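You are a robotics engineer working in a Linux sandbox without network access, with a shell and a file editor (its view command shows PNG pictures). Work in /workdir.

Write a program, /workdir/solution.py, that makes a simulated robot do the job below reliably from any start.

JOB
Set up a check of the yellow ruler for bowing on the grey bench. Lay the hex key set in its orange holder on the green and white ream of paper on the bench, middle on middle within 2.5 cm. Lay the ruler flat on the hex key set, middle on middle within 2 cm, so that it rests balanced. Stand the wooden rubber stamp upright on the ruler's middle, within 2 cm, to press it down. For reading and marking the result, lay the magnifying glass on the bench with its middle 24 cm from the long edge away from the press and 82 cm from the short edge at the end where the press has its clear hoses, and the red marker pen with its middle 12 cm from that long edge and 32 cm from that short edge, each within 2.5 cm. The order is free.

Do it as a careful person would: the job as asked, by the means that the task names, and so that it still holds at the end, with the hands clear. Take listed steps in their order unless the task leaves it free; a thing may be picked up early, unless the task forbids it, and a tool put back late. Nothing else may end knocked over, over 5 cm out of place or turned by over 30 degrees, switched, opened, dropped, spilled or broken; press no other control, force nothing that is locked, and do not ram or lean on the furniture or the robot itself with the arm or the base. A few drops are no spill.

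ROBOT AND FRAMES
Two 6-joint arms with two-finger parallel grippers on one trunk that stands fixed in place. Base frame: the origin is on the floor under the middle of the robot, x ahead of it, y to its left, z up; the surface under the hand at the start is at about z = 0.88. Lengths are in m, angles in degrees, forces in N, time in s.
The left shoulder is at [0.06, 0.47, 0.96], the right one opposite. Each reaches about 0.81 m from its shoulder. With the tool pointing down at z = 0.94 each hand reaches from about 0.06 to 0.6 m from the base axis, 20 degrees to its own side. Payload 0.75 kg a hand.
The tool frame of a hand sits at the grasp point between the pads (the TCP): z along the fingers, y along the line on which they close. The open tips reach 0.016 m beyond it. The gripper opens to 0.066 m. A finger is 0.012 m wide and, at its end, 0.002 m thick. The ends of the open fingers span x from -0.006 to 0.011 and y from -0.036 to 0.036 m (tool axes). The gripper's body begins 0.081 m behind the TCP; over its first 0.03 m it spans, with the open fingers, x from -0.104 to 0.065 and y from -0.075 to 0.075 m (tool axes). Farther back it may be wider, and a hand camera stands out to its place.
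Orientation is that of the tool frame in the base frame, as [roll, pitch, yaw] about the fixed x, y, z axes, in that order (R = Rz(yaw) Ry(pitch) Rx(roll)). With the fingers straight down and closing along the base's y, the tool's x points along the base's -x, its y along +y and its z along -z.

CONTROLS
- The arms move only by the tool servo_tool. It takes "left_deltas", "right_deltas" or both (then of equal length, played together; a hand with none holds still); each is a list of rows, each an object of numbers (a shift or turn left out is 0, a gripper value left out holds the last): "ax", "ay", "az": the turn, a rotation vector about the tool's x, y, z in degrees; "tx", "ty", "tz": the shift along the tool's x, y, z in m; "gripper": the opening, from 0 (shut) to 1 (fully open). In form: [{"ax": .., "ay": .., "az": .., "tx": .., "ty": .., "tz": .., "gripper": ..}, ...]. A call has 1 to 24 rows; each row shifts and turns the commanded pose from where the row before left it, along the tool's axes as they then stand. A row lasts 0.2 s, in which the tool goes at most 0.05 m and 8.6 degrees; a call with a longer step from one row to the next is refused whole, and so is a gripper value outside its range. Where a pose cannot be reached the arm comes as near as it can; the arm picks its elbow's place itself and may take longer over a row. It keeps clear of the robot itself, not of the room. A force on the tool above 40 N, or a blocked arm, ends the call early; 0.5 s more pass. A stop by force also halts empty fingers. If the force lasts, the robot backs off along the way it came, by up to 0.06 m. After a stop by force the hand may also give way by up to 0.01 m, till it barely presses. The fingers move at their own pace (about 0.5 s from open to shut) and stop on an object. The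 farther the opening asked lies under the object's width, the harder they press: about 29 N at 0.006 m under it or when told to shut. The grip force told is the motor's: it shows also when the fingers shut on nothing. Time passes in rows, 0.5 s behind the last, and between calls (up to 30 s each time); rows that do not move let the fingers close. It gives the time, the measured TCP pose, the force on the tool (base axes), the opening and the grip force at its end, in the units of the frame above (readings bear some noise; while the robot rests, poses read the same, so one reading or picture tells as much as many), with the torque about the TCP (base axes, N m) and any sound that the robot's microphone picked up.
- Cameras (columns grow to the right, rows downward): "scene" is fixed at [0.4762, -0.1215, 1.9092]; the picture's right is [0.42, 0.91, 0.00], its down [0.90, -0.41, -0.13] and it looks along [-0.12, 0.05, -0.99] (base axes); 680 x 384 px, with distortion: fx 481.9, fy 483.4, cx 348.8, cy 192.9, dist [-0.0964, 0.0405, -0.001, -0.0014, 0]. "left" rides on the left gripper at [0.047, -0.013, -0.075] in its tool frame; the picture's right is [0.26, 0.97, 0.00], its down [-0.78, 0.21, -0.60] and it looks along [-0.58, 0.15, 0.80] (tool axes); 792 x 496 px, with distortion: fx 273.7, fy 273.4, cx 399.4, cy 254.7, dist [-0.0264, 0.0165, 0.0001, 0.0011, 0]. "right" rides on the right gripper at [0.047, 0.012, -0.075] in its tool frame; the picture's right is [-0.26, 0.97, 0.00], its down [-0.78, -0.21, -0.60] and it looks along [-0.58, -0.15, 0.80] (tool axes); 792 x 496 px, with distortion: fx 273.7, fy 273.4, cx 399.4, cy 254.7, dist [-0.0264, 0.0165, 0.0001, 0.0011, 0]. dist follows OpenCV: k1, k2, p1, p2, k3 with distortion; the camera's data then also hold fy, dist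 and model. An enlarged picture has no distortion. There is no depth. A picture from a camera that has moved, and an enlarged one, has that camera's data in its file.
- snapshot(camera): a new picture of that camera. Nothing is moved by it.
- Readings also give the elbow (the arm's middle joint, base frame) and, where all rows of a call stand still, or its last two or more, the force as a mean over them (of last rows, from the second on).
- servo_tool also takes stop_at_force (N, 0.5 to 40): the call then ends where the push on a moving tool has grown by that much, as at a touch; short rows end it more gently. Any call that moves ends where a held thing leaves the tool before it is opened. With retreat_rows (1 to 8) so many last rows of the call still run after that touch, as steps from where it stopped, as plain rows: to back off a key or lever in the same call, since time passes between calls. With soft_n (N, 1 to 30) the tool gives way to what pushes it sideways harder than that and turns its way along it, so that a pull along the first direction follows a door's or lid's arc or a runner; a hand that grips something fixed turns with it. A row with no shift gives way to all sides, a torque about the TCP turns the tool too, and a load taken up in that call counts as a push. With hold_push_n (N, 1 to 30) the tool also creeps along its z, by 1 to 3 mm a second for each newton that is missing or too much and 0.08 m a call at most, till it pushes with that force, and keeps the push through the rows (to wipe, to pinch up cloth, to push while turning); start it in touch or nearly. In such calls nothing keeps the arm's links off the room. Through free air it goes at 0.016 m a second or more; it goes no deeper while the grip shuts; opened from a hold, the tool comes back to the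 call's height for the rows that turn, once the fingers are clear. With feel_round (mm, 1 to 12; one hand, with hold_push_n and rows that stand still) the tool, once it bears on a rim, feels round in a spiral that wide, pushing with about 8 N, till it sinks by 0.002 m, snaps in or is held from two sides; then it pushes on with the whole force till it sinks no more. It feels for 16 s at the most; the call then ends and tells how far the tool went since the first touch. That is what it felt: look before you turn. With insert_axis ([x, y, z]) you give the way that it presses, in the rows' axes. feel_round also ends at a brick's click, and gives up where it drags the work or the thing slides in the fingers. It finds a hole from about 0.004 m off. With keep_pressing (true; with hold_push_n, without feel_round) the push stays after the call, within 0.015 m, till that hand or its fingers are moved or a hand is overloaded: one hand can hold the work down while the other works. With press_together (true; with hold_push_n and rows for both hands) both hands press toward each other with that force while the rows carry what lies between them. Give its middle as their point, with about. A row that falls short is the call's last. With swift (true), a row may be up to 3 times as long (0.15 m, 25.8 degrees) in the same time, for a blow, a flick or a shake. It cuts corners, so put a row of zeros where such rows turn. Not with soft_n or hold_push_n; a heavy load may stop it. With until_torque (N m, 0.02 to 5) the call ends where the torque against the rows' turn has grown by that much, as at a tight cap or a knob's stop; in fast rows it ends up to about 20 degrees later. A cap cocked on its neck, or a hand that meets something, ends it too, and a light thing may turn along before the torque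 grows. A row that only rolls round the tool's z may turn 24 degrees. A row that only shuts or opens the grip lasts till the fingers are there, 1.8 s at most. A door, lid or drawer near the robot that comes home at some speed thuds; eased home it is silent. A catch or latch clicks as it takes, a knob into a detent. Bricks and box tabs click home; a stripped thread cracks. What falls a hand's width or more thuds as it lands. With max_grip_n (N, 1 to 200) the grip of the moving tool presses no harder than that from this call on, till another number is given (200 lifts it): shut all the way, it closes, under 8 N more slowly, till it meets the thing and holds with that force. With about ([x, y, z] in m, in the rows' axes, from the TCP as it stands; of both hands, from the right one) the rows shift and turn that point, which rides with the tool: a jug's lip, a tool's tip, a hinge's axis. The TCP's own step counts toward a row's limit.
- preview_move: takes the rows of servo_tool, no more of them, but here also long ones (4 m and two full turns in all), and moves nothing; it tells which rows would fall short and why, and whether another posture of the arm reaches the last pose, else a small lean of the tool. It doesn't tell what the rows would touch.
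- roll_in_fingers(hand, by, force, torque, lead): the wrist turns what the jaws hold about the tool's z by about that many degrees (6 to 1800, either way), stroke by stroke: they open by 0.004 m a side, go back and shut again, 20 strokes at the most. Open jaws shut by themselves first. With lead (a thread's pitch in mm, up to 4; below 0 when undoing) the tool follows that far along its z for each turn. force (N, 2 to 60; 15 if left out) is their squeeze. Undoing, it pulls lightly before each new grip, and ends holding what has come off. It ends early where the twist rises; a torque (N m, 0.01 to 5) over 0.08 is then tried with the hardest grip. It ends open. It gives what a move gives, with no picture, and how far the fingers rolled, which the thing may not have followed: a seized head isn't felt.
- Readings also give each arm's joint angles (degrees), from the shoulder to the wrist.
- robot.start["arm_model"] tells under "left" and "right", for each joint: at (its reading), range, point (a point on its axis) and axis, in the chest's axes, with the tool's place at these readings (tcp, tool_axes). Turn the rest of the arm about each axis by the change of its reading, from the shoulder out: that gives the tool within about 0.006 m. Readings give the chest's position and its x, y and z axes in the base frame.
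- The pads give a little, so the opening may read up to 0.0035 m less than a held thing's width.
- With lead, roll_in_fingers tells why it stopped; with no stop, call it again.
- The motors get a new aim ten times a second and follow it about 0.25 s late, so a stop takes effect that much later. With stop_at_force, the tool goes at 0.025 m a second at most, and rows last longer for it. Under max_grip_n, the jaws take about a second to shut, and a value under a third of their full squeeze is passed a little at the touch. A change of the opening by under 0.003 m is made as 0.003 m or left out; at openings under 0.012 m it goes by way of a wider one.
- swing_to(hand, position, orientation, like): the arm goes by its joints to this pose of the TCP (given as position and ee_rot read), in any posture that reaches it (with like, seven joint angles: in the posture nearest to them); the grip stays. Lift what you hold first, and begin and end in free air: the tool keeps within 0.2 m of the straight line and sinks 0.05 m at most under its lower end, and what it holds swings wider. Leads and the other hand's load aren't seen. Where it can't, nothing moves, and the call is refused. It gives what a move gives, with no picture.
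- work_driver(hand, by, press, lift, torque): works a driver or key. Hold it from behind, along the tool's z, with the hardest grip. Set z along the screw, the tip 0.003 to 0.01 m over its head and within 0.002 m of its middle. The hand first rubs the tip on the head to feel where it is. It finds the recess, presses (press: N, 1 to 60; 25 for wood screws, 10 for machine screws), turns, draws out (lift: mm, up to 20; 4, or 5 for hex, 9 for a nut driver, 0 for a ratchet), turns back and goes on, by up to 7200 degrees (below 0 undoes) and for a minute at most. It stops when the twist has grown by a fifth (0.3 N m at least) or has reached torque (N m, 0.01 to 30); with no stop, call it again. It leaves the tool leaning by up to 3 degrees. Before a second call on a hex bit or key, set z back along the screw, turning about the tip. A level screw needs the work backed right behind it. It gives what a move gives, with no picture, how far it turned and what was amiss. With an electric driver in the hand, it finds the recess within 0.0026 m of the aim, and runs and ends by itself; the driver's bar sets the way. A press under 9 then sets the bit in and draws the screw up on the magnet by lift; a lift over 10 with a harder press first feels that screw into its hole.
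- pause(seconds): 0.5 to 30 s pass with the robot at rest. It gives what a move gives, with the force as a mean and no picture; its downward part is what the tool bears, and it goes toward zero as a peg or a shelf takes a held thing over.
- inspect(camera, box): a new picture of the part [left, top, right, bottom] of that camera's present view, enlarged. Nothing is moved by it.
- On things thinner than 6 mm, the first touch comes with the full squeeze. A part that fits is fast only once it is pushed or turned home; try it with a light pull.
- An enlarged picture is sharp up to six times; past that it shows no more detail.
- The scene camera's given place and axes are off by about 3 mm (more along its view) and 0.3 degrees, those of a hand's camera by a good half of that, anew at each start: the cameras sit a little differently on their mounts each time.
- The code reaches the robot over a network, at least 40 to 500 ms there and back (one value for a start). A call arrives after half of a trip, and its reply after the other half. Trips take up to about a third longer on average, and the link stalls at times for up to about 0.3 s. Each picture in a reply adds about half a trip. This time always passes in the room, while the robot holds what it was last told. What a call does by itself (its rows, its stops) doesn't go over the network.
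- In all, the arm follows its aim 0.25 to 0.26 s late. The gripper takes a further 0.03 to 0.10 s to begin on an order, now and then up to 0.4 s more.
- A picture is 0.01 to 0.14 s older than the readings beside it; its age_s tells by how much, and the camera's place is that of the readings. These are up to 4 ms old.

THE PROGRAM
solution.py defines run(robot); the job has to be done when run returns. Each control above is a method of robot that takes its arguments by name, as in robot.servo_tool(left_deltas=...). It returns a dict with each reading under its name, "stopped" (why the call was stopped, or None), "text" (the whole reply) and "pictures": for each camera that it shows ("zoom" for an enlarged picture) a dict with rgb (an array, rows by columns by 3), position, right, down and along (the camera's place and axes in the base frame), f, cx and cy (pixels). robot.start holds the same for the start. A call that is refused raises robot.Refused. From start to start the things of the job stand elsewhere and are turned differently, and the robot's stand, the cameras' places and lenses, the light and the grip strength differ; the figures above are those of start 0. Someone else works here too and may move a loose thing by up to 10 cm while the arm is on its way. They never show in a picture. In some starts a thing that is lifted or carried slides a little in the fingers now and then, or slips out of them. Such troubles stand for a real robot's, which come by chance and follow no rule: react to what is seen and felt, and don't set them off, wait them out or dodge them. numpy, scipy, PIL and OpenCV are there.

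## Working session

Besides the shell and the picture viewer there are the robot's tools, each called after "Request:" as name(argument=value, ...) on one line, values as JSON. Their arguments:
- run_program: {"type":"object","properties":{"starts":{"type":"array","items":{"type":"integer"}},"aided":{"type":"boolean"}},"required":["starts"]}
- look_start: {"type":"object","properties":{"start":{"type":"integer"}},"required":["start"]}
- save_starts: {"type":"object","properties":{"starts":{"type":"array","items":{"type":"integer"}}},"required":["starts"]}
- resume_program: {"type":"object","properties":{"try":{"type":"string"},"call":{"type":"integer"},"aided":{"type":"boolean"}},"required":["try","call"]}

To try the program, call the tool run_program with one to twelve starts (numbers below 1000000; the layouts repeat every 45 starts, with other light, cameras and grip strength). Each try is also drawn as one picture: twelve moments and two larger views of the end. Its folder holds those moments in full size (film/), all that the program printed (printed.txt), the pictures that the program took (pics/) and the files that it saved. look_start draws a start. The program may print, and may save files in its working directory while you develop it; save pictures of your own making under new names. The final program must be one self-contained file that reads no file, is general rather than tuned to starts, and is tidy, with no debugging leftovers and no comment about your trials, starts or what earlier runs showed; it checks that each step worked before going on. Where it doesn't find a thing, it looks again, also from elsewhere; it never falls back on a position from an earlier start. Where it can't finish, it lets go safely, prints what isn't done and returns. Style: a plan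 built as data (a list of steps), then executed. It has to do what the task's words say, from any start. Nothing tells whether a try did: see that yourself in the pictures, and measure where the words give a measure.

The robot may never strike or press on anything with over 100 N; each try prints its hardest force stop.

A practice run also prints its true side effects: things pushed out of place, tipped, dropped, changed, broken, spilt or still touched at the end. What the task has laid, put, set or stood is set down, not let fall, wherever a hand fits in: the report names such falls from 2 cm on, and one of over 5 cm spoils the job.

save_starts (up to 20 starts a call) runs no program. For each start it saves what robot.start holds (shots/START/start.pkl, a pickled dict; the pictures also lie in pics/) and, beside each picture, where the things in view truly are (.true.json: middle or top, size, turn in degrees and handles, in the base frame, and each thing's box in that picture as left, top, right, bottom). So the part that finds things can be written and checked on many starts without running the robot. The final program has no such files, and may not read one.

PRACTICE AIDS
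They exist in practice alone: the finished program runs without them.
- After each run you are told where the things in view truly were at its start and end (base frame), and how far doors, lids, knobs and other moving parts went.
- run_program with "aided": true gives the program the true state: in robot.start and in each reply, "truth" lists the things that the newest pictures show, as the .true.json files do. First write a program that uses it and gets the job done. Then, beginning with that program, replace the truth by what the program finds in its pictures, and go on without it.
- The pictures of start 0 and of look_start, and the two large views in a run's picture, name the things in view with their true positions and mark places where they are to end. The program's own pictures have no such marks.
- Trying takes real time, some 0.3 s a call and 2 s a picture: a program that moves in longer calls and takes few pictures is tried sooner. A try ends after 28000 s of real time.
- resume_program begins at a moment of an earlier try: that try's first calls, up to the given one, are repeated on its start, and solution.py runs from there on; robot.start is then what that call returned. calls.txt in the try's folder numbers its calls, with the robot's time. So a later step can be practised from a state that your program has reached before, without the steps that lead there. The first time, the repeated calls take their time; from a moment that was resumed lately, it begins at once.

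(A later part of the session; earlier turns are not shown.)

```bash
cd /workdir && ls -la . src runs && wc -l src/*.py *.py
```

```text
.:
total 676
drwxr-xr-x  7 agent agent   4096 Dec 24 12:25 .
drwxr-xr-x 22 root  root    4096 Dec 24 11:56 ..
-rw-r--r--  1 agent agent   1228 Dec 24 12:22 body.py
-rw-r--r--  1 agent agent 603041 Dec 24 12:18 cal.pkl
-rw-r--r--  1 agent agent   1872 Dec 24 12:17 cal1.py
-rw-r--r--  1 agent agent   2279 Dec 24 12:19 cal2.py
-rw-r--r--  1 agent agent   2540 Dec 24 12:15 col.py
-rw-r--r--  1 agent agent   1413 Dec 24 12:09 kin.py
-rw-r--r--  1 agent agent   1343 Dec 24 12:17 lib.py
-rw-r--r--  1 agent agent   1547 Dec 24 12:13 meas.py
-rw-r--r--  1 agent agent    598 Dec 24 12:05 mont.py
drwxr-xr-x  2 agent agent   4096 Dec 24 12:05 pics
-rw-r--r--  1 agent agent   1196 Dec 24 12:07 prof.py
drwxr-xr-x 19 agent agent   4096 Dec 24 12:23 runs
drwxr-xr-x 37 agent agent   4096 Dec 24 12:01 shots
-rw-r--r--  1 agent agent   2641 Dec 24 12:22 solution.py
drwxr-xr-x  2 agent agent   4096 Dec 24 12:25 src
drwxr-xr-x  3 agent agent   4096 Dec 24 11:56 start0
-rw-r--r--  1 agent agent    544 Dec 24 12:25 t2.py
-rw-r--r--  1 agent agent   2034 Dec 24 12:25 t_scene.py
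-rw-r--r--  1 agent agent    843 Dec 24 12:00 tools_view.py

runs:
total 76
drwxr-xr-x 19 agent agent 4096 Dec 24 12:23 .
drwxr-xr-x  7 agent agent 4096 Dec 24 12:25 ..
drwxr-xr-x  3 agent agent 4096 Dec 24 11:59 002_start1
drwxr-xr-x  4 agent agent 4096 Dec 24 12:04 005_start0
drwxr-xr-x  4 agent agent 4096 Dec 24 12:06 006_start0
drwxr-xr-x  4 agent agent 4096 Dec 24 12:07 007_start0
drwxr-xr-x  4 agent agent 4096 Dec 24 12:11 008_start0
drwxr-xr-x  4 agent agent 4096 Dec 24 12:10 008_start12
drwxr-xr-x  4 agent agent 4096 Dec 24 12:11 008_start5
drwxr-xr-x  3 agent agent 4096 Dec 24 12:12 009_start23
drwxr-xr-x  3 agent agent 4096 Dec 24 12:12 010_start29
drwxr-xr-x  4 agent agent 4096 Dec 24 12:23 011_start14
drwxr-xr-x  4 agent agent 4096 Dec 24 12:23 011_start17
drwxr-xr-x  4 agent agent 4096 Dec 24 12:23 011_start22
drwxr-xr-x  4 agent agent 4096 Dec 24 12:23 011_start23
drwxr-xr-x  4 agent agent 4096 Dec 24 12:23 011_start25
drwxr-xr-x  4 agent agent 4096 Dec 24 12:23 011_start26
drwxr-xr-x  4 agent agent 4096 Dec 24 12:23 011_start3
drwxr-xr-x  4 agent agent 4096 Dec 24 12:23 011_start7

src:
total 44
drwxr-xr-x 2 agent agent  4096 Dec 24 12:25 .
drwxr-xr-x 7 agent agent  4096 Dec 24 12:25 ..
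-rw-r--r-- 1 agent agent  2785 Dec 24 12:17 a_geometry.py
-rw-r--r-- 1 agent agent  6545 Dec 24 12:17 b_things.py
-rw-r--r-- 1 agent agent 10732 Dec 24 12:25 c_vision.py
-rw-r--r-- 1 agent agent 11364 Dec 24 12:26 d_scene.py
   87 src/a_geometry.py
  138 src/b_things.py
  193 src/c_vision.py
  202 src/d_scene.py
   18 body.py
   34 cal1.py
   45 cal2.py
   35 col.py
   24 kin.py
   22 lib.py
   25 meas.py
   11 mont.py
   21 prof.py
   42 solution.py
   13 t2.py
   37 t_scene.py
   15 tools_view.py
  962 total
```

```bash
cd /workdir && cat src/a_geometry.py src/b_things.py
```

```text
"""Sets up a check of the ruler for bowing: hex key set on the ream, ruler on the hex key set,
stamp on the ruler, and the magnifying glass and the marker at their places on the bench.

The scene camera finds the things and the bench's edges.  Each hand camera is then matched to
that scene, which tells how far the arm truly is from its readings.  All places are in the base
frame as the scene camera sees it; lengths are in metres, angles in radians.
"""
import copy

import cv2
import numpy as np
from scipy.spatial import ConvexHull
from scipy.spatial.transform import Rotation

# ------------------------------------------------------------------------------------ geometry

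DEG = np.pi / 180
UP = np.array([0.0, 0.0, 1.0])
BENCH_Z = 0.88


class Trouble(Exception):
    """A step did not work out."""


def turn_about(axis, angle):
    """Rotation matrices about the x (0), y (1) or z (2) axis, for one angle or many."""
    angle = np.asarray(angle, float)
    i, j = (axis + 1) % 3, (axis + 2) % 3
    matrix = np.zeros(angle.shape + (3, 3))
    matrix[..., axis, axis] = 1
    matrix[..., i, i] = matrix[..., j, j] = np.cos(angle)
    matrix[..., j, i] = np.sin(angle)
    matrix[..., i, j] = -np.sin(angle)
    return matrix


def pose_of(position, rotation=np.eye(3)):
    """Poses are 4 x 4 matrices; leading axes broadcast."""
    position, rotation = np.asarray(position, float), np.asarray(rotation, float)
    pose = np.zeros(np.broadcast_shapes(position.shape[:-1], rotation.shape[:-2]) + (4, 4))
    pose[..., :3, :3], pose[..., :3, 3], pose[..., 3, 3] = rotation, position, 1
    return pose


def inverse(pose):
    back = np.swapaxes(pose[..., :3, :3], -1, -2)
    return pose_of(-(back @ pose[..., :3, 3:])[..., 0], back)


def apply(pose, points):
    return points @ np.swapaxes(pose[..., :3, :3], -1, -2) + pose[..., None, :3, 3]


def shifted(pose, shift):
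    return pose_of(pose[..., :3, 3] + shift, pose[..., :3, :3])


def twisted(pose, twist):
    """The pose shifted by twist[:3] and turned about its own origin by twist[3:], in base axes."""
    return pose_of(pose[:3, 3] + twist[:3], Rotation.from_rotvec(twist[3:]).as_matrix() @ pose[:3, :3])


def twist_between(start, end):
    return np.r_[end[:3, 3] - start[:3, 3], Rotation.from_matrix(end[:3, :3] @ start[:3, :3].T).as_rotvec()]


def heading(pose):
    return np.arctan2(pose[..., 1, 0], pose[..., 0, 0])


def wrapped(angle, period=2 * np.pi):
    return (angle + period / 2) % period - period / 2


def apart(a, b):
    """Horizontal distance between two poses."""
    return np.linalg.norm(a[..., :2, 3] - b[..., :2, 3], axis=-1)


def cross_matrix(v):
    return np.cross(np.eye(3), v)


def grid(*axes):
    return np.stack(np.meshgrid(*axes, indexing="ij"), -1).reshape(-1, len(axes))


# -------------------------------------------------------------------------------------- things

class Solid:
    """A convex part: its faces for distances and hiding, its edges for outlines."""

    def __init__(self, corners, tint=None):
        hull = ConvexHull(corners)
        self.tint, self.corners = tint, corners[hull.vertices]
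        self.faces = np.unique(hull.equations.round(6), axis=0)
        edges = []
        for face, neighbours in enumerate(hull.neighbors):
            for k, other in enumerate(neighbours):
                normals = hull.equations[[face, other], :3]
                if other > face and normals[0] @ normals[1] < 0.9999:
                    edges.append([*corners[np.delete(hull.simplices[face], k)], *normals])
        self.edges = np.array(edges)

    def distance(self, points):
        return (points @ self.faces[:, :3].T + self.faces[:, 3]).max(-1)

    def crossed(self, eye, points, reach):
        """Whether the rays from the eye through the points enter the part within reach (1: the point)."""
        start = self.faces[:, :3] @ eye + self.faces[:, 3]
        slope = (points - eye) @ self.faces[:, :3].T
        at = -start / np.where(np.abs(slope) < 1e-12, 1e-12, slope)
        enter = np.where(slope < 0, at, 0).max(1)
        leave = np.where(slope >= 0, at, np.inf).min(1)
        return (enter < leave) & (enter < reach) & (leave > 0)

    def outline(self, eye):
        """Start, end and outward direction of the edges that bound the part as seen from the eye."""
        facing = np.einsum("ijk,ik->ij", self.edges[:, 2:], eye - self.edges[:, 0]) > 0
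        edges = self.edges[facing[:, 0] != facing[:, 1]]
        return edges[:, 0], edges[:, 1], edges[:, 2] + edges[:, 3]


class Patch:
    """A level patch of colour, given by its border, anticlockwise from above."""

    def __init__(self, border, height, tint):
        self.tint, self.corners = tint, np.c_[border, np.full(len(border), height)]

    def outline(self, eye):
        count = len(self.corners) - 1 if eye[2] > self.corners[0, 2] else 0
        start, end = self.corners[:count], self.corners[1:count + 1]
        return start, end, np.cross(end - start, UP)


def block(x, y, z, tint=None):
    return Solid(grid(x, y, z), tint)


def turned(axis, profile, tint, centre=(0, 0, 0), sides=16, squash=1.0):
    """A body of revolution about the x or z axis, from (place along the axis, radius) pairs."""
    angle = np.arange(sides) * 2 * np.pi / sides
    rings = [np.c_[np.full(sides, at), radius * np.cos(angle), squash * radius * np.sin(angle)]
             for at, radius in profile]
    return Solid(np.roll(np.vstack(rings), axis, 1) + centre, tint)


class Shape:
    """A kind of thing, with its long side along x and its middle at the origin."""

    def __init__(self, size, solids, patches=()):
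        self.size, self.solids = np.array(size), solids
        self.seen = [part for part in (*solids, *patches) if part.tint]
        self.corners = np.vstack([part.corners for part in (*solids, *patches)])

    def lying_at(self, x, y, yaw, support=BENCH_Z):
        x, y = np.broadcast_arrays(x, y)
        return pose_of(np.stack([x, y, np.full(x.shape, support + self.size[2] / 2)], -1), turn_about(2, yaw))


REAM, HEX, RULER = "ream of paper", "hex key set", "ruler"
STAMP, GLASS, MARKER = "rubber stamp", "magnifying glass", "marker pen"
SHAPES = {
    REAM: Shape((0.300, 0.212, 0.0525), [block((-0.15, 0.15), (-0.106, 0.106), (-0.02625, 0.02625))], [
        Patch([(0.003, 0.0135), (0.1485, 0.0135), (0.1485, 0.105), (-0.1485, 0.105), (-0.1485, 0.0135),
               (-0.0755, 0.0135), (-0.0755, 0.076), (0.003, 0.076), (0.003, 0.0135)], 0.02625, "green"),
        Patch([(-0.148, 0.01), (-0.148, -0.1045), (0.148, -0.1045), (0.148, 0.01)], 0.02625, "white")]),
    HEX: Shape((0.105, 0.036, 0.028), [
        block((-0.052, 0.052), (0.0125, 0.018), (-0.0135, 0.0135), "orange"),
        block((-0.052, 0.052), (-0.018, -0.0125), (-0.0135, 0.0135), "orange"),
        block((-0.051, 0.051), (-0.0165, 0.0165), (-0.013, 0.013))]),
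    RULER: Shape((0.312, 0.034, 0.003), [block((-0.156, 0.156), (-0.017, 0.017), (-0.0015, 0.0015), "yellow")]),
    STAMP: Shape((0.062, 0.032, 0.078), [
        block((-0.0305, 0.0305), (-0.015, 0.015), (-0.036, -0.021), "wood"),
        turned(2, [(-0.021, 0.008), (-0.003, 0.0065)], "wood"),
        turned(2, [(-0.003, 0.0065), (0.012, 0.0125), (0.019, 0.0147), (0.025, 0.015), (0.031, 0.0125),
                   (0.035, 0.0075), (0.039, 0.001)], "wood")]),
    GLASS: Shape((0.190, 0.083, 0.018), [
        turned(2, [(-0.005, 0.0415), (0.005, 0.0415)], "dark", (-0.0535, 0, 0), 24),
        turned(0, [(-0.013, 0.0085), (0.015, 0.0085)], "dark", squash=0.72),
        turned(0, [(0.015, 0.0085), (0.06, 0.0125), (0.084, 0.012), (0.092, 0.008), (0.095, 0.002)], "dark",
               squash=0.72)]),
    MARKER: Shape((0.135, 0.020, 0.018), [
        turned(0, [(-0.0675, 0.007), (-0.063, 0.0092), (-0.021, 0.0092)], "red"),
        turned(0, [(-0.018, 0.009), (0.0595, 0.009)], "white"),
        turned(0, [(0.0595, 0.0087), (0.0675, 0.0087)], "red")]),
}


class Thing:
    def __init__(self, shape, pose):
        self.shape, self.pose = shape, pose

    def distance(self, points):
        local = (points - self.pose[:3, 3]) @ self.pose[:3, :3]
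        return np.min([solid.distance(local) for solid in self.shape.solids], 0)

    def hides(self, eye, points, reach=1.0, but=None):
        back = inverse(self.pose)
        eye, points = apply(back, eye[None])[0], apply(back, points)
        hidden = np.zeros(len(points), bool)
        for solid in self.shape.solids:
            if solid is not but:
                hidden |= solid.crossed(eye, points, reach)
        return hidden

    def top(self):
        return apply(self.pose, self.shape.corners)[:, 2].max()


FULL_OPENING = 0.066
TIP = 0.016
FINGER_PROFILE = [  # behind the tip, inner face, outer face, least x, greatest x
    (0.000, 0.000, 0.002, -0.004, 0.008), (0.055, 0.006, 0.025, -0.020, 0.026),
    (0.070, 0.008, 0.028, -0.024, 0.032), (0.097, 0.008, 0.028, -0.020, 0.022)]


def fingers_shape(opening, margin):
    """Both fingers in the tool frame, grown by the margin."""
    corners = np.vstack([
        grid((low - margin, high + margin), (inner - margin, outer + margin), [TIP - back + margin * (back == 0)])
        for back, inner, outer, low, high in FINGER_PROFILE]) + (0, opening / 2, 0)
    return Shape((0, 0, 0), [Solid(corners), Solid(corners * (1, -1, 1))])
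```

```bash
cd /workdir && cat src/c_vision.py
```

```text
# -------------------------------------------------------------------------------------- vision

def ramp(value, low, high):
    return np.clip((value - low) / (high - low), 0, 1)


# How well a colour fits a tint, from log(red / green), log(green / blue) and log(brightness),
# all taken against the bench's grey.
TINTS = {
    "yellow": lambda a, b, l: ramp(b, 0.2, 0.5) * ramp(a, -0.2, -0.08) * ramp(a / np.maximum(b, 0.1), 0.55, 0.35),
    "orange": lambda a, b, l: ramp(a, 0.12, 0.36) * ramp(b, 0.05, 0.2) * ramp(a / np.maximum(b, 0.1), 0.45, 0.7),
    "wood": lambda a, b, l: (ramp(a + b, 0.18, 0.48) * ramp(b, 0.06, 0.16) * ramp(a / np.maximum(b, 0.1), 0.25, 0.45)
                             * ramp(a / np.maximum(b, 0.1), 1.5, 1.05)),
    "red": lambda a, b, l: ramp(a, 0.2, 0.6) * ramp(b / np.maximum(a, 0.1), 0.55, 0.3),
    "green": lambda a, b, l: ramp(b - a, 0.14, 0.34) * ramp(a, -0.02, -0.1),
    "blue": lambda a, b, l: ramp(-a - b, 0.1, 0.24) * ramp(l, -0.3, -0.1),
    "white": lambda a, b, l: ramp(l, 0.1, 0.3) * ramp(np.abs(a) + np.abs(b), 0.28, 0.16),
    "dark": lambda a, b, l: ramp(l, -0.45, -0.85) * ramp(np.abs(a) + np.abs(b), 0.45, 0.25),
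}
# The mix of red, green and blue that falls most sharply at a tint's border.
CONTRASTS = {"yellow": (0.5, 0.5, -1), "orange": (1, -0.4, -0.6), "wood": (1, 0, -1), "red": (1, -0.5, -0.5),
             "green": (-0.7, 0.6, -0.5), "blue": (-0.6, 0.1, 1), "white": (0.3, 0.4, 0.3), "dark": (-0.3, -0.4, -0.3)}


class View:
    """A picture with its camera.  blockers are things that may hide others in it."""

    def __init__(self, picture, blockers=()):
        self.image = picture["rgb"].astype(np.float32)
        self.focal = np.array([picture["f"], picture.get("fy", picture["f"])])
        self.centre = np.array([picture["cx"], picture["cy"]])
        self.lens = np.asarray(picture.get("dist", np.zeros(5)), float)
        axes = np.c_[picture["right"], picture["down"], picture["along"]]
        self.pose = pose_of(picture["position"], Rotation.from_matrix(axes).as_matrix())
        self.size = np.array(self.image.shape[1::-1])
        self.blockers, self.grey = list(blockers), np.full(3, 160.0)

    @property
    def eye(self):
        return self.pose[:3, 3]

    def project(self, points):
        """Pixels of the points, and whether they lie in the picture."""
        local = (points - self.eye) @ self.pose[:3, :3]
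        x, y = (local[..., k] / np.maximum(local[..., 2], 1e-4) for k in (0, 1))
        k1, k2, p1, p2 = self.lens[:4]
        r2 = x * x + y * y
        gain = 1 + k1 * r2 + k2 * r2 * r2
        pixels = self.centre + self.focal * np.stack([x * gain + 2 * p1 * x * y + p2 * (r2 + 2 * x * x),
                                                      y * gain + 2 * p2 * x * y + p1 * (r2 + 2 * y * y)], -1)
        inside = (local[..., 2] > 0.01) & (r2 < 3) & ((pixels > 1) & (pixels < self.size - 2)).all(-1)
        return pixels, inside

    def colours(self, pixels):
        """Colours at a 2-d array of pixels."""
        pixels = np.clip(pixels, -9, 9999).astype(np.float32)
        return cv2.remap(self.image, pixels[..., 0], pixels[..., 1], cv2.INTER_LINEAR, borderMode=cv2.BORDER_REPLICATE)

    def shows(self, points, things=()):
        """Pixels of the points, and whether nothing known keeps them from being seen."""
        pixels, seen = self.project(points)
        for thing in (*self.blockers, *things):
            seen[seen] = ~thing.hides(self.eye, points[seen], 0.999)
        return pixels, seen

    def balance(self, bench_points, things=()):
        """Takes the bench's grey from the most common colour at those points."""
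        pixels, seen = self.shows(bench_points, things)
        if seen.sum() >= 20:
            colours = self.colours(pixels[seen][None])[0]
            logs = np.log(colours + 6)
            colours = colours[(np.ptp(logs, axis=1) < 0.25) & (colours.mean(1) > 60)]
            if len(colours) >= 10:
                level = np.log(colours.mean(1))
                votes = (np.abs(level[:, None] - level[::3]) < 0.1).sum(0)
                self.grey = np.median(colours[np.abs(level - level[::3][votes.argmax()]) < 0.1], 0)
        return self

    def tones(self, colours):
        logs = np.log((colours + 6) / (self.grey + 6))
        return logs[..., 0] - logs[..., 1], logs[..., 1] - logs[..., 2], logs.mean(-1)

    def tones_at(self, points):
        """Tones at a 2-d array of points, and whether those lie in the picture."""
        pixels, inside = self.project(points)
        return np.array(self.tones(self.colours(pixels))), inside

    def fit_of(self, tint, colours):
        return TINTS[tint](*self.tones(colours))


def outline_points(view, thing, part, others, spacing):
    """Visible points on the part's outline, their pixels, and the outward direction in the picture."""
    rotation = thing.pose[:3, :3]
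    start, end, outward = part.outline((view.eye - thing.pose[:3, 3]) @ rotation)
    counts = np.maximum(1, np.linalg.norm(end - start, axis=1) // spacing).astype(int)
    edge = np.repeat(np.arange(len(counts)), counts)
    share = (np.arange(len(edge)) - (np.cumsum(counts) - counts)[edge] + 0.5) / counts[edge]
    points = apply(thing.pose, start[edge] + share[:, None] * (end - start)[edge])
    along, outward = (end - start)[edge] @ rotation.T, outward[edge] @ rotation.T
    normal = np.cross(along, points - view.eye)
    normal *= (np.sign((normal * outward).sum(1)) / np.linalg.norm(normal, axis=1))[:, None]
    pixels, seen = view.shows(points + 0.0008 * normal, others)
    if isinstance(part, Solid):
        seen[seen] = ~thing.hides(view.eye, (points + 0.0008 * normal)[seen], np.inf, but=part)
    points, along = points[seen], along[seen] / np.linalg.norm(along[seen], axis=1)[:, None]
    pixels = view.project(points)[0]
    tangent = view.project(points + 1e-4 * along)[0] - pixels
    across = tangent[:, ::-1] * (1, -1) / np.maximum(np.linalg.norm(tangent, axis=1), 1e-9)[:, None]
    across *= np.sign(((view.project(points + 1e-4 * normal[seen])[0] - pixels) * across).sum(1))[:, None]
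    return points, pixels, across


def border_offsets(view, tint, pixels, across, reach):
    """How many pixels farther out the tint's border truly lies (nan where there is none)."""
    steps = np.arange(-reach - 4, reach + 5)
    colours = view.colours(pixels[:, None] + steps[:, None] * across[:, None])
    fit = view.fit_of(tint, colours)
    inner = np.maximum(fit[:, 1:-7], np.maximum(fit[:, 2:-6], fit[:, 3:-5]))
    outer = np.minimum(fit[:, 5:-3], np.minimum(fit[:, 6:-2], fit[:, 7:-1]))
    value = colours / view.grey @ np.array(CONTRASTS[tint], np.float32)
    fall = value[:, :-2] - value[:, 2:]
    before, slope, after = fall[:, 2:-4], fall[:, 3:-3], fall[:, 4:-2]
    border = (inner > 0.5) & (inner - outer > 0.45) & (slope >= before) & (slope >= after) & (slope > 0.02)
    score = border * np.sqrt(np.abs(slope)) / (1 + (1.5 * steps[4:-4] / reach) ** 2)
    rows, best = np.arange(len(pixels)), score.argmax(1)
    before, slope, after = before[rows, best], slope[rows, best], after[rows, best]
    offsets = best - reach + 0.5 * (after - before) / np.maximum(2 * slope - before - after, 1e-6)
    found = pixels + offsets[:, None] * across
    return np.where(border[rows, best] & ((found > 2) & (found < view.size - 3)).all(1), offsets, np.nan)


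def match_outline(view, thing, others, reach):
    """Points on the thing's outline, their offsets in pixels, and the offsets' gradients in space."""
    spacing = np.clip(np.linalg.norm(thing.shape.size) / 60, 0.002, 0.005)
    found = [(np.zeros((0, 3)), np.zeros(0), np.zeros((0, 3)))]
    for part in thing.shape.seen:
        points, pixels, across = outline_points(view, thing, part, others, spacing)
        if len(points):
            gradient = np.stack([((view.project(points + 1e-4 * axis)[0] - pixels) * across).sum(1) / 1e-4
                                 for axis in np.eye(3)], 1)
            found.append((points, border_offsets(view, part.tint, pixels, across, reach), gradient))
    return [np.concatenate(column) for column in zip(*found)]


def fit_twist(matches, pivot, spread, moved, reach):
    """The twist about the pivot that best explains the matches, given its prior covariance (spread)
    and the twist already made.  Returns it with its information matrix and the share of points that agree."""
    points, offsets, gradient = matches
    found = np.isfinite(offsets)
    rows = np.c_[gradient, np.cross(points - pivot, gradient)][found]
    offsets = offsets[found]
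    noise = np.hypot(0.7, 0.0005 * np.linalg.norm(gradient[found], axis=1))
    twist, information = -moved, np.zeros((6, 6))
    guess = np.zeros(6)
    for width in np.geomspace(max(reach / 2, 1.5), max(reach / 8, 1.0), 5):
        weight = 0.1 / noise ** 2 / (1 + ((offsets - rows @ guess) / np.maximum(width, 1.5 * noise)) ** 2) ** 2
        information = rows.T @ (weight[:, None] * rows)
        pull = rows.T @ (weight * (offsets + rows @ moved))
        guess = twist = spread @ np.linalg.solve(np.eye(6) + information @ spread, pull) - moved
    agree = np.abs(offsets - rows @ twist) < np.maximum(reach / 6, 3 * noise)
    return twist, information, agree.sum(), len(found)


def narrowing(reach):
    return [max(4, int(reach * 0.6 ** k)) for k in range(int(np.log(max(reach, 5) / 4) / 0.5) + 3)]


def fit_thing(view, thing, others, spread, reach):
    """Moves the thing onto its outline in the view.  Returns the counts of agreeing and of expected points."""
    moved = np.zeros(6)
    for width in narrowing(reach):
        matches = match_outline(view, thing, others, width)
        twist, _, agree, count = fit_twist(matches, thing.pose[:3, 3], spread, moved, width)
        thing.pose, moved = twisted(thing.pose, twist), moved + twist
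    return agree, count


def fit_camera(view, things, spread, reach):
    """Moves the view's camera till the things lie on their outlines.  Returns the information
    matrix of its pose and the counts of agreeing and of expected points."""
    moved = np.zeros(6)
    for width in narrowing(reach):
        found = [match_outline(view, thing, [other for other in things if other is not thing], width)
                 for thing in things]
        points, offsets, gradient = [np.concatenate(column) for column in zip(*found)]
        twist, information, agree, count = fit_twist((points, offsets, -gradient), view.eye, spread, moved, width)
        change = twisted(view.pose, twist) @ inverse(view.pose)
        view.pose, moved = change @ view.pose, moved + twist
        view.blockers = [Thing(blocker.shape, change @ blocker.pose) for blocker in view.blockers]
    return information, agree, count
```

```bash
cd /workdir && cat src/d_scene.py; cat lib.py kin.py t_scene.py mont.py
```

```text
# --------------------------------------------------------------------------------------- scene

CELL = 0.0025
MAP_X, MAP_Y = np.arange(0.05, 1.0, CELL), np.arange(-0.95, 0.9, CELL)
MAP = grid(MAP_X, MAP_Y, [BENCH_Z]).reshape(len(MAP_X), len(MAP_Y), 3)
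CLUTTER_HEIGHT = 0.032
RESTS_ON = {RULER: (REAM, HEX), STAMP: (REAM, RULER)}


def resting_spread(shift, turn):
    """Covariance of a thing that may have slid and turned on its support."""
    return np.diag([shift, shift, 0, 0, 0, turn]) ** 2


def find_edge(view, outward, places, span):
    """The first line, going outward over the places, at which the bench's grey changes nearly all along.
    Returns the angle of its outward normal and its distance from the origin."""
    along = np.arange(*span, 0.004)

    def steps(angle, across, half):
        points = grid(across, along, [BENCH_Z]) @ turn_about(2, angle).T
        tones, inside = view.tones_at(points.reshape(len(across), len(along), 3))
        tones = np.array([cv2.blur(tone * gain, (5, 1)) for tone, gain in zip(tones, (2, 2, 1))])
        grey = np.abs(tones).max(0)[:-2 * half] < 0.4
        change = np.linalg.norm(tones[:, 2 * half:] - tones[:, :-2 * half], axis=0) * grey
        return across[half:-half], change, inside[:-2 * half] & inside[2 * half:]

    lines = []
    for angle in outward + DEG * np.arange(-8, 8.1, 0.5):
        across, change, shown = steps(angle, np.arange(*places, CELL), 2)
        lines += [(np.percentile(row[seen], 28), angle, place)
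                  for row, seen, place in zip(change, shown, across) if seen.sum() > 25]
    lines = np.array(lines).reshape(-1, 3)
    lines = lines[lines[:, 0] > 0.045]
    if not len(lines):
        raise Trouble("an edge of the bench is not to be seen")
    halfway = lines[:, 2] + (outward - lines[:, 1]) * np.mean(span)
    lines = lines[halfway < halfway.min() + 0.012]
    _, angle, distance = lines[lines[:, 0].argmax()]
    across, change, shown = steps(angle, distance + np.arange(-0.011, 0.011, 0.0005), 4)
    usable = shown.all(0) & (change.max(0) > 0.03) & (change.max(0) < 0.6)
    found, along = across[change.argmax(0)][usable], along[usable]
    line = np.array([0, distance])
    for width in (0.004, 0.002, 0.001, 0.001) if usable.sum() > 15 else ():
        line = np.polyfit(along, found, 1, w=1 / (1 + ((found - np.polyval(line, along)) / width) ** 2))
    return angle - np.arctan(line[0]), line[1]


def templates(shape, rest, yaw):
    """Per tint, a map of the thing from above: plus just inside its outline, minus just outside."""
    half = int(np.linalg.norm(shape.size) / 2 / CELL) + 6
    masks = {}
    for part in shape.seen:
        cells = (part.corners @ (turn_about(2, yaw) @ rest).T)[:, 1::-1] / CELL + half
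        cells = (cells * 16).round().astype(np.int32)
        mask = masks.setdefault(part.tint, np.zeros((2 * half + 1, 2 * half + 1), np.uint8))
        cv2.fillPoly(mask, [cv2.convexHull(cells)], 1, shift=4)
    maps = {}
    for tint, mask in masks.items():
        inner = mask - cv2.erode(mask, np.ones((5, 5)))
        outer = cv2.dilate(mask, np.ones((9, 9))) - cv2.dilate(mask, np.ones((3, 3)))
        maps[tint] = (inner / inner.sum() - outer / outer.sum()).astype(np.float32) / len(masks)
    return maps


class Scene:
    """What is known of the bench and of what lies on it."""

    def __init__(self, robot):
        self.robot = robot
        self.things, self.cards, self.clutter = {}, [], []
        self.view = self.edges = None
        self.bench_points = grid(np.arange(0.35, 0.85, 0.02), np.arange(-0.7, 0.36, 0.02), [BENCH_Z])

    def look(self, blockers=()):
        self.view = View(self.robot.snapshot(camera="scene")["pictures"]["scene"], blockers)
        self.view.balance(self.bench_points, self.things.values())

    def zoom(self, points):
        """An enlarged view round those points, with the colours taken over from the whole view."""
        pixels = self.view.project(points)[0]
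        margin = 0.05 * self.view.focal[0] / (self.view.eye[2] - BENCH_Z)
        low = np.clip(pixels.min(0) - margin, 0, self.view.size - 40)
        high = np.clip(pixels.max(0) + margin, low + 40, self.view.size)
        reply = self.robot.inspect(camera="scene", box=[int(v) for v in (*low, *high)])
        view = View(reply["pictures"]["zoom"], self.view.blockers)
        (near, shown), (far, also) = view.project(MAP[::2, ::2]), self.view.project(MAP[::2, ::2])
        ratios = (view.colours(near) + 1)[shown & also] / (self.view.colours(far) + 1)[shown & also]
        view.grey = self.view.grey * (np.median(ratios, 0) if len(ratios) else 1)
        return view

    def measure_bench(self):
        """The robot stands at the long edge away from the press, whose hoses are at the left end."""
        left = find_edge(self.view, np.pi / 2, (0.25, 0.9), (-0.8, -0.34))
        near = find_edge(self.view, np.pi, (-0.45, -0.1), (0.02 - left[1], 1.5 - left[1]))
        left = find_edge(self.view, np.pi / 2, (left[1] - 0.06, left[1] + 0.06), (near[1] - 0.55, near[1] - 0.02))
        self.edges = np.array([(np.cos(angle), np.sin(angle), distance) for angle, distance in (near, left)])
        inside = (self.from_edges(MAP[::8, ::8]) > 0.03) & (self.from_edges(MAP[::8, ::8]) < (0.65, 1.5))
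        self.bench_points = MAP[::8, ::8][inside.all(-1)]

    def from_edges(self, points):
        """Distances from the long and from the short edge."""
        return self.edges[:, 2] - points[..., :2] @ self.edges[:, :2].T

    def bench_place(self, from_long, from_short):
        return np.linalg.solve(self.edges[:, :2], self.edges[:, 2] - (from_long, from_short))

    def others(self, name=None):
        return [thing for key, thing in self.things.items() if key != name] + self.clutter

    def support_under(self, name, place):
        """Heights that the thing could rest at there, the likeliest first."""
        heights = [thing.top() for key, thing in self.things.items() if key in RESTS_ON.get(name, (REAM,))
                   and key != name and thing.distance(np.array([[*place[:2], thing.pose[2, 3]]]))[0] < 0.012]
        return sorted(heights, reverse=True) or [BENCH_Z]

    def guesses(self, name):
        """Rough poses at which the thing's colours show in the whole view, the best first."""
        shape = SHAPES[name]
        tones, inside = self.view.tones_at(MAP)
        on_bench = inside & (self.from_edges(MAP) > (-0.12 if name == RULER else -0.05, -0.05)).all(-1)
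        fits = {part.tint: (TINTS[part.tint](*tones) * on_bench).astype(np.float32) for part in shape.seen}
        best, best_yaw = np.full(MAP.shape[:2], -1.0), np.zeros(MAP.shape[:2])
        step = 4 if name == RULER else 10
        for yaw in DEG * np.arange(0, 360 if name in (REAM, GLASS, MARKER) else 180, step):
            score = sum(cv2.filter2D(fits[tint], -1, kernel, borderType=cv2.BORDER_CONSTANT)
                        for tint, kernel in templates(shape, np.eye(3), yaw).items())
            best_yaw[score > best], best = yaw, np.maximum(best, score)
        best[(self.from_edges(MAP) < -0.01).any(-1) | (self.from_edges(MAP)[..., 0] > 0.6)] = -1
        for _ in range(3):
            cell = np.unravel_index(best.argmax(), best.shape)
            if best[cell] < 0.12:
                return
            ray = (MAP[cell] - self.view.eye) / (BENCH_Z - self.view.eye[2])
            heights = {height for level in (0, 0.06, 0.1) for height in
                       self.support_under(name, MAP[cell] + ray * level)[:1]}
            for support in sorted(heights, reverse=True):
                seen_at = support + (shape.size[2] if name == REAM else shape.size[2] / 2)
                x, y, _ = MAP[cell] + ray * (seen_at - BENCH_Z)
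                yield shape.lying_at(x, y, best_yaw[cell], support)
            best[np.linalg.norm(MAP - MAP[cell], axis=-1) < 0.05] = -1

    def refine(self, name, pose):
        """Fits the thing in an enlarged view.  Returns the share of its outline that agrees, and the thing."""
        shape, others = SHAPES[name], self.others(name)
        view = self.zoom(apply(pose, shape.corners))
        reach = int(0.012 * view.focal[0] / (view.eye[2] - BENCH_Z))
        best = (0.0, None)
        for turn in (0, 45, 90, 135) if name == STAMP else (0,):
            thing = Thing(shape, twisted(pose, np.r_[0, 0, 0, 0, 0, turn * DEG]))
            agree, count = fit_thing(view, thing, others, resting_spread(0.02, 0.3), reach)
            level = thing.pose[2, 3] - shape.size[2] / 2
            if count >= 20 and np.isclose(self.support_under(name, thing.pose[:3, 3]), level, atol=0.002).any():
                best = max(best, (agree / count, thing), key=lambda pair: pair[0])
        return best

    def find(self, name):
        """Looks for the thing where it was last, then everywhere.  Tells whether it was found."""
        last = self.things.pop(name, None)
        best = self.refine(name, last.pose) if last else (0.0, None)
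        if best[0] < 0.75:
            for pose in self.guesses(name):
                best = max(best, self.refine(name, pose), key=lambda pair: pair[0])
                if best[0] >= 0.75:
                    break
        if best[0] >= 0.5:
            self.things[name] = best[1]
        return name in self.things

    def survey_rest(self):
        """Cards serve as landmarks for the hand cameras; dark things that aren't of the job are in the way."""
        tones, inside = self.view.tones_at(MAP)
        free = inside & ((self.from_edges(MAP) > 0.01) & (self.from_edges(MAP) < (0.66, 1.5))).all(-1)
        hidden = np.zeros(free.shape, np.uint8)
        for thing in self.things.values():
            hidden[::2, ::2] |= thing.hides(self.view.eye, MAP[::2, ::2].reshape(-1, 3)).reshape(hidden[::2, ::2].shape)
        free &= cv2.dilate(hidden, np.ones((7, 7))) == 0
        self.cards, self.clutter = [], []
        for tint in ("blue", "yellow", "dark"):
            mask = ((TINTS[tint](*tones) > 0.5) & free).astype(np.uint8)
            for border in cv2.findContours(mask, cv2.RETR_EXTERNAL, cv2.CHAIN_APPROX_SIMPLE)[0]:
                hull = cv2.approxPolyDP(cv2.convexHull(border), 1.5, True)[:, 0]
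                corners = MAP[hull[:, 1], hull[:, 0], :2]
                area = cv2.contourArea(hull) * CELL ** 2
                if tint == "dark" and area > 0.002:
                    prism = np.vstack([np.c_[corners, np.full(len(corners), z)] for z in (0, CLUTTER_HEIGHT)])
                    self.clutter.append(Thing(Shape((0, 0, 0), [Solid(prism)]), pose_of(BENCH_Z * UP)))
                elif tint != "dark" and area > 0.005:
                    self.add_card(tint, corners)

    def add_card(self, tint, corners):
        (x, y), size, yaw = cv2.minAreaRect(corners.astype(np.float32))
        half, pose = np.array(size) / 2, pose_of((x, y, BENCH_Z), turn_about(2, yaw * DEG))
        signs = np.array([(-1, -1), (1, -1), (1, 1), (-1, 1), (-1, -1)])
        view = self.zoom(apply(pose, np.c_[signs * half, np.zeros(5)]))
        for first, second in zip(signs, signs[1:]):
            side = Thing(Shape((*size, 0), [], [Patch(np.array([first, second]) * half, 0.0005, tint)]), pose)
            agree, count = fit_thing(view, side, self.others(), resting_spread(0.005, 0.03), 12)
            if agree > max(8, 0.8 * count):
                self.cards.append(side)

import glob
for _f in sorted(glob.glob('/workdir/src/[a-z]_*.py')): exec(compile(open(_f).read(),_f,'exec'))
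np.set_printoptions(precision=3,suppress=True,linewidth=170)
def draw(view,things,reach=4,scale=1):
    im=cv2.resize(view.image[:,:,::-1].astype('u1'),None,fx=scale,fy=scale,interpolation=cv2.INTER_CUBIC)
    for b in view.blockers:
        for s in b.shape.solids:
            a,e,_=s.outline(apply(inverse(b.pose),view.eye[None])[0])
            for p,q in zip(apply(b.pose,a),apply(b.pose,e)):
                px,ok=view.project(p+np.linspace(0,1,30)[:,None]*(q-p))
                for u in px[ok]: cv2.circle(im,tuple(((u+.5)*scale-.5).round().astype(int)),0,(255,255,0),-1)
    for t in things:
        pts,off,_=match_outline(view,t,[o for o in things if o is not t],reach)
        for u,o in zip(view.project(pts)[0],off):
            cv2.circle(im,tuple(((u+.5)*scale-.5).round().astype(int)),1,(0,0,255) if not np.isfinite(o) else (255,0,0) if abs(o)<2 else (255,0,255),-1)
    return im
def true_things(truth):
    out={}
    for t in truth:
        if t['name'] in SHAPES: out[t['name']]=Thing(SHAPES[t['name']],SHAPES[t['name']].lying_at(t['centre'][0],t['centre'][1],(t['yaw']-180)*DEG))
    return out
def tcp_of(r,h): return pose_of(r[h+'_position'],Rotation.from_euler('xyz',r[h+'_ee_rot'],degrees=True).as_matrix())
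import numpy as np
from scipy.spatial.transform import Rotation as Rot
def rz(a): c,s=np.cos(a),np.sin(a); return np.array([[c,-s,0],[s,c,0],[0,0,1.]])
def ry(a): c,s=np.cos(a),np.sin(a); return np.array([[c,0,s],[0,1.,0],[-s,0,c]])
def tool(yaw,lean): return rz(np.radians(yaw))@ry(np.radians(180-lean))
def eul(R): return [float(v) for v in Rot.from_matrix(R).as_euler('xyz',degrees=True)]
SH={'left':np.array([.06,.47,.96]),'right':np.array([.06,-.47,.96])}
L1,L2,L3,OFF=0.30594,0.3,0.1997,np.arctan2(.06,.3)
def canon(hand,q):
    q=np.radians(np.delete(np.array(q,float),2))
    return q*np.array([-1,1,1,-1,1,-1]) if hand=='left' else q
def fk(hand,q,jac=False):
    R1=rz(q[0]); e=SH[hand]+R1@ry(q[1]+OFF)@[0,0,L1]
    R3=R1@ry(q[1]+q[2]); w=e+R3[:,2]*L2
    R4=R3@rz(q[3]); R=R4@ry(q[4])@rz(q[5]); p=w+R[:,2]*L3
    if not jac: return p,R
    ax=np.array([[0,0,1],R1[:,1],R1[:,1],R3[:,2],R4[:,1],R[:,2]]); pt=np.array([SH[hand],SH[hand],e,w,w,w])
    return p,R,np.vstack([np.cross(ax,p-pt).T,ax.T]),pt
def ik(hand,p,R):
    w=np.array(p)-R[:,2]*L3-SH[hand]; q1=np.arctan2(w[1],w[0]); r=np.hypot(w[0],w[1]); d=np.linalg.norm(w)
    if d>L1+L2-1e-4: return None
    b=np.arccos((d*d-L1*L1-L2*L2)/(2*L1*L2)); a=np.arctan2(r,w[2])-np.arctan2(L2*np.sin(b),L1+L2*np.cos(b))
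    M=(rz(q1)@ry(a+b)).T@R
    return np.array([q1,a-OFF,b+OFF,np.arctan2(M[1,2],M[0,2]),np.arccos(M[2,2]),np.arctan2(M[2,1],-M[2,0])])
from lib import *
import pickle,time,json,sys
from mont import mont
class Fake:
    def __init__(s,D): s.D=D; s.n=0
    def snapshot(s,camera): return {'pictures':{'scene':s.D['scene']}}
    def inspect(s,camera,box):
        s.n+=1; v=View(s.D['scene']); c=np.array([(box[0]+box[2])/2,(box[1]+box[3])/2])
        for n,z in s.D.get('zoom',[]):
            zz=View(z); cc=((zz.size/2-zz.centre)/zz.focal)*v.focal+v.centre
            if np.linalg.norm(cc-c)<14 and n==s.name: return {'pictures':{'zoom':z}}
        return {'pictures':{'zoom':s.D['scene']}}
def data(src):
    if src=='runs':
        for s in (3,7,14,17,22,23,25,26): yield s,pickle.load(open(f'runs/011_start{s}/log.pkl','rb'))
    else:
        for s in range(35): yield s,dict(scene=pickle.load(open(f'shots/{s}/start.pkl','rb'))['pictures']['scene'],truth=json.load(open(f'shots/{s}/pics/000_scene.true.json'))['things'])
def survey(D):
    F=Fake(D); S=Scene(F); S.look(); S.measure_bench()
    for n in SHAPES: F.name=n; S.find(n)
    F.name=None; S.survey_rest(); return S,F
if __name__=='__main__':
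    ims=[]
    for s,D in data(sys.argv[1]):
        t0=time.time()
        try: S,F=survey(D)
        except Trouble as e: print(s,e); continue
        T=true_things(D['truth']); b=[t for t in D['truth'] if t['name']=='layout bench'][0]['top']
        bias=S.things[REAM].pose[:2,3]-T[REAM].pose[:2,3]
        o=f"{s:2d} bias{(bias*1e3).round()} goals"+''.join(str(((S.bench_place(a,c)-bias-(b[0]-.35+a,b[1]+.8-c))*1e3).round()) for a,c in ((.24,.82),(.12,.32)))
        for n in SHAPES:
            if n not in S.things: o+=f' {n[:3]}:MISSING'; continue
            e=twist_between(T[n].pose,S.things[n].pose)
            o+=f" {n[:3]}:{(e[0]-bias[0])*1e3:.0f},{(e[1]-bias[1])*1e3:.0f},{wrapped(e[5],np.pi)/DEG:.0f}"+('Z!' if abs(e[2])>.001 else '')
        print(o,F.n,len(S.cards),len(S.clutter),round(time.time()-t0,1))
        if len(ims)<4: S.view.blockers=S.clutter; ims.append(draw(S.view,list(S.things.values())+S.cards))
    mont(ims,'pics/a.png',2)
import sys,cv2,numpy as np
def mont(ims,out,cols=2,w=None):
    ims=[cv2.imread(i) if isinstance(i,str) else i for i in ims]
    w=w or max(i.shape[1] for i in ims)
    ims=[cv2.resize(i,(w,int(i.shape[0]*w/i.shape[1])),interpolation=cv2.INTER_AREA) for i in ims]
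    h=max(i.shape[0] for i in ims)
    ims=[cv2.copyMakeBorder(i,0,h-i.shape[0]+2,0,2,0) for i in ims]
    while len(ims)%cols: ims.append(ims[0]*0)
    cv2.imwrite(out,np.vstack([np.hstack(ims[i:i+cols]) for i in range(0,len(ims),cols)]))
if __name__=='__main__':
    mont(sys.argv[4:],sys.argv[1],int(sys.argv[2]),int(sys.argv[3]))
```

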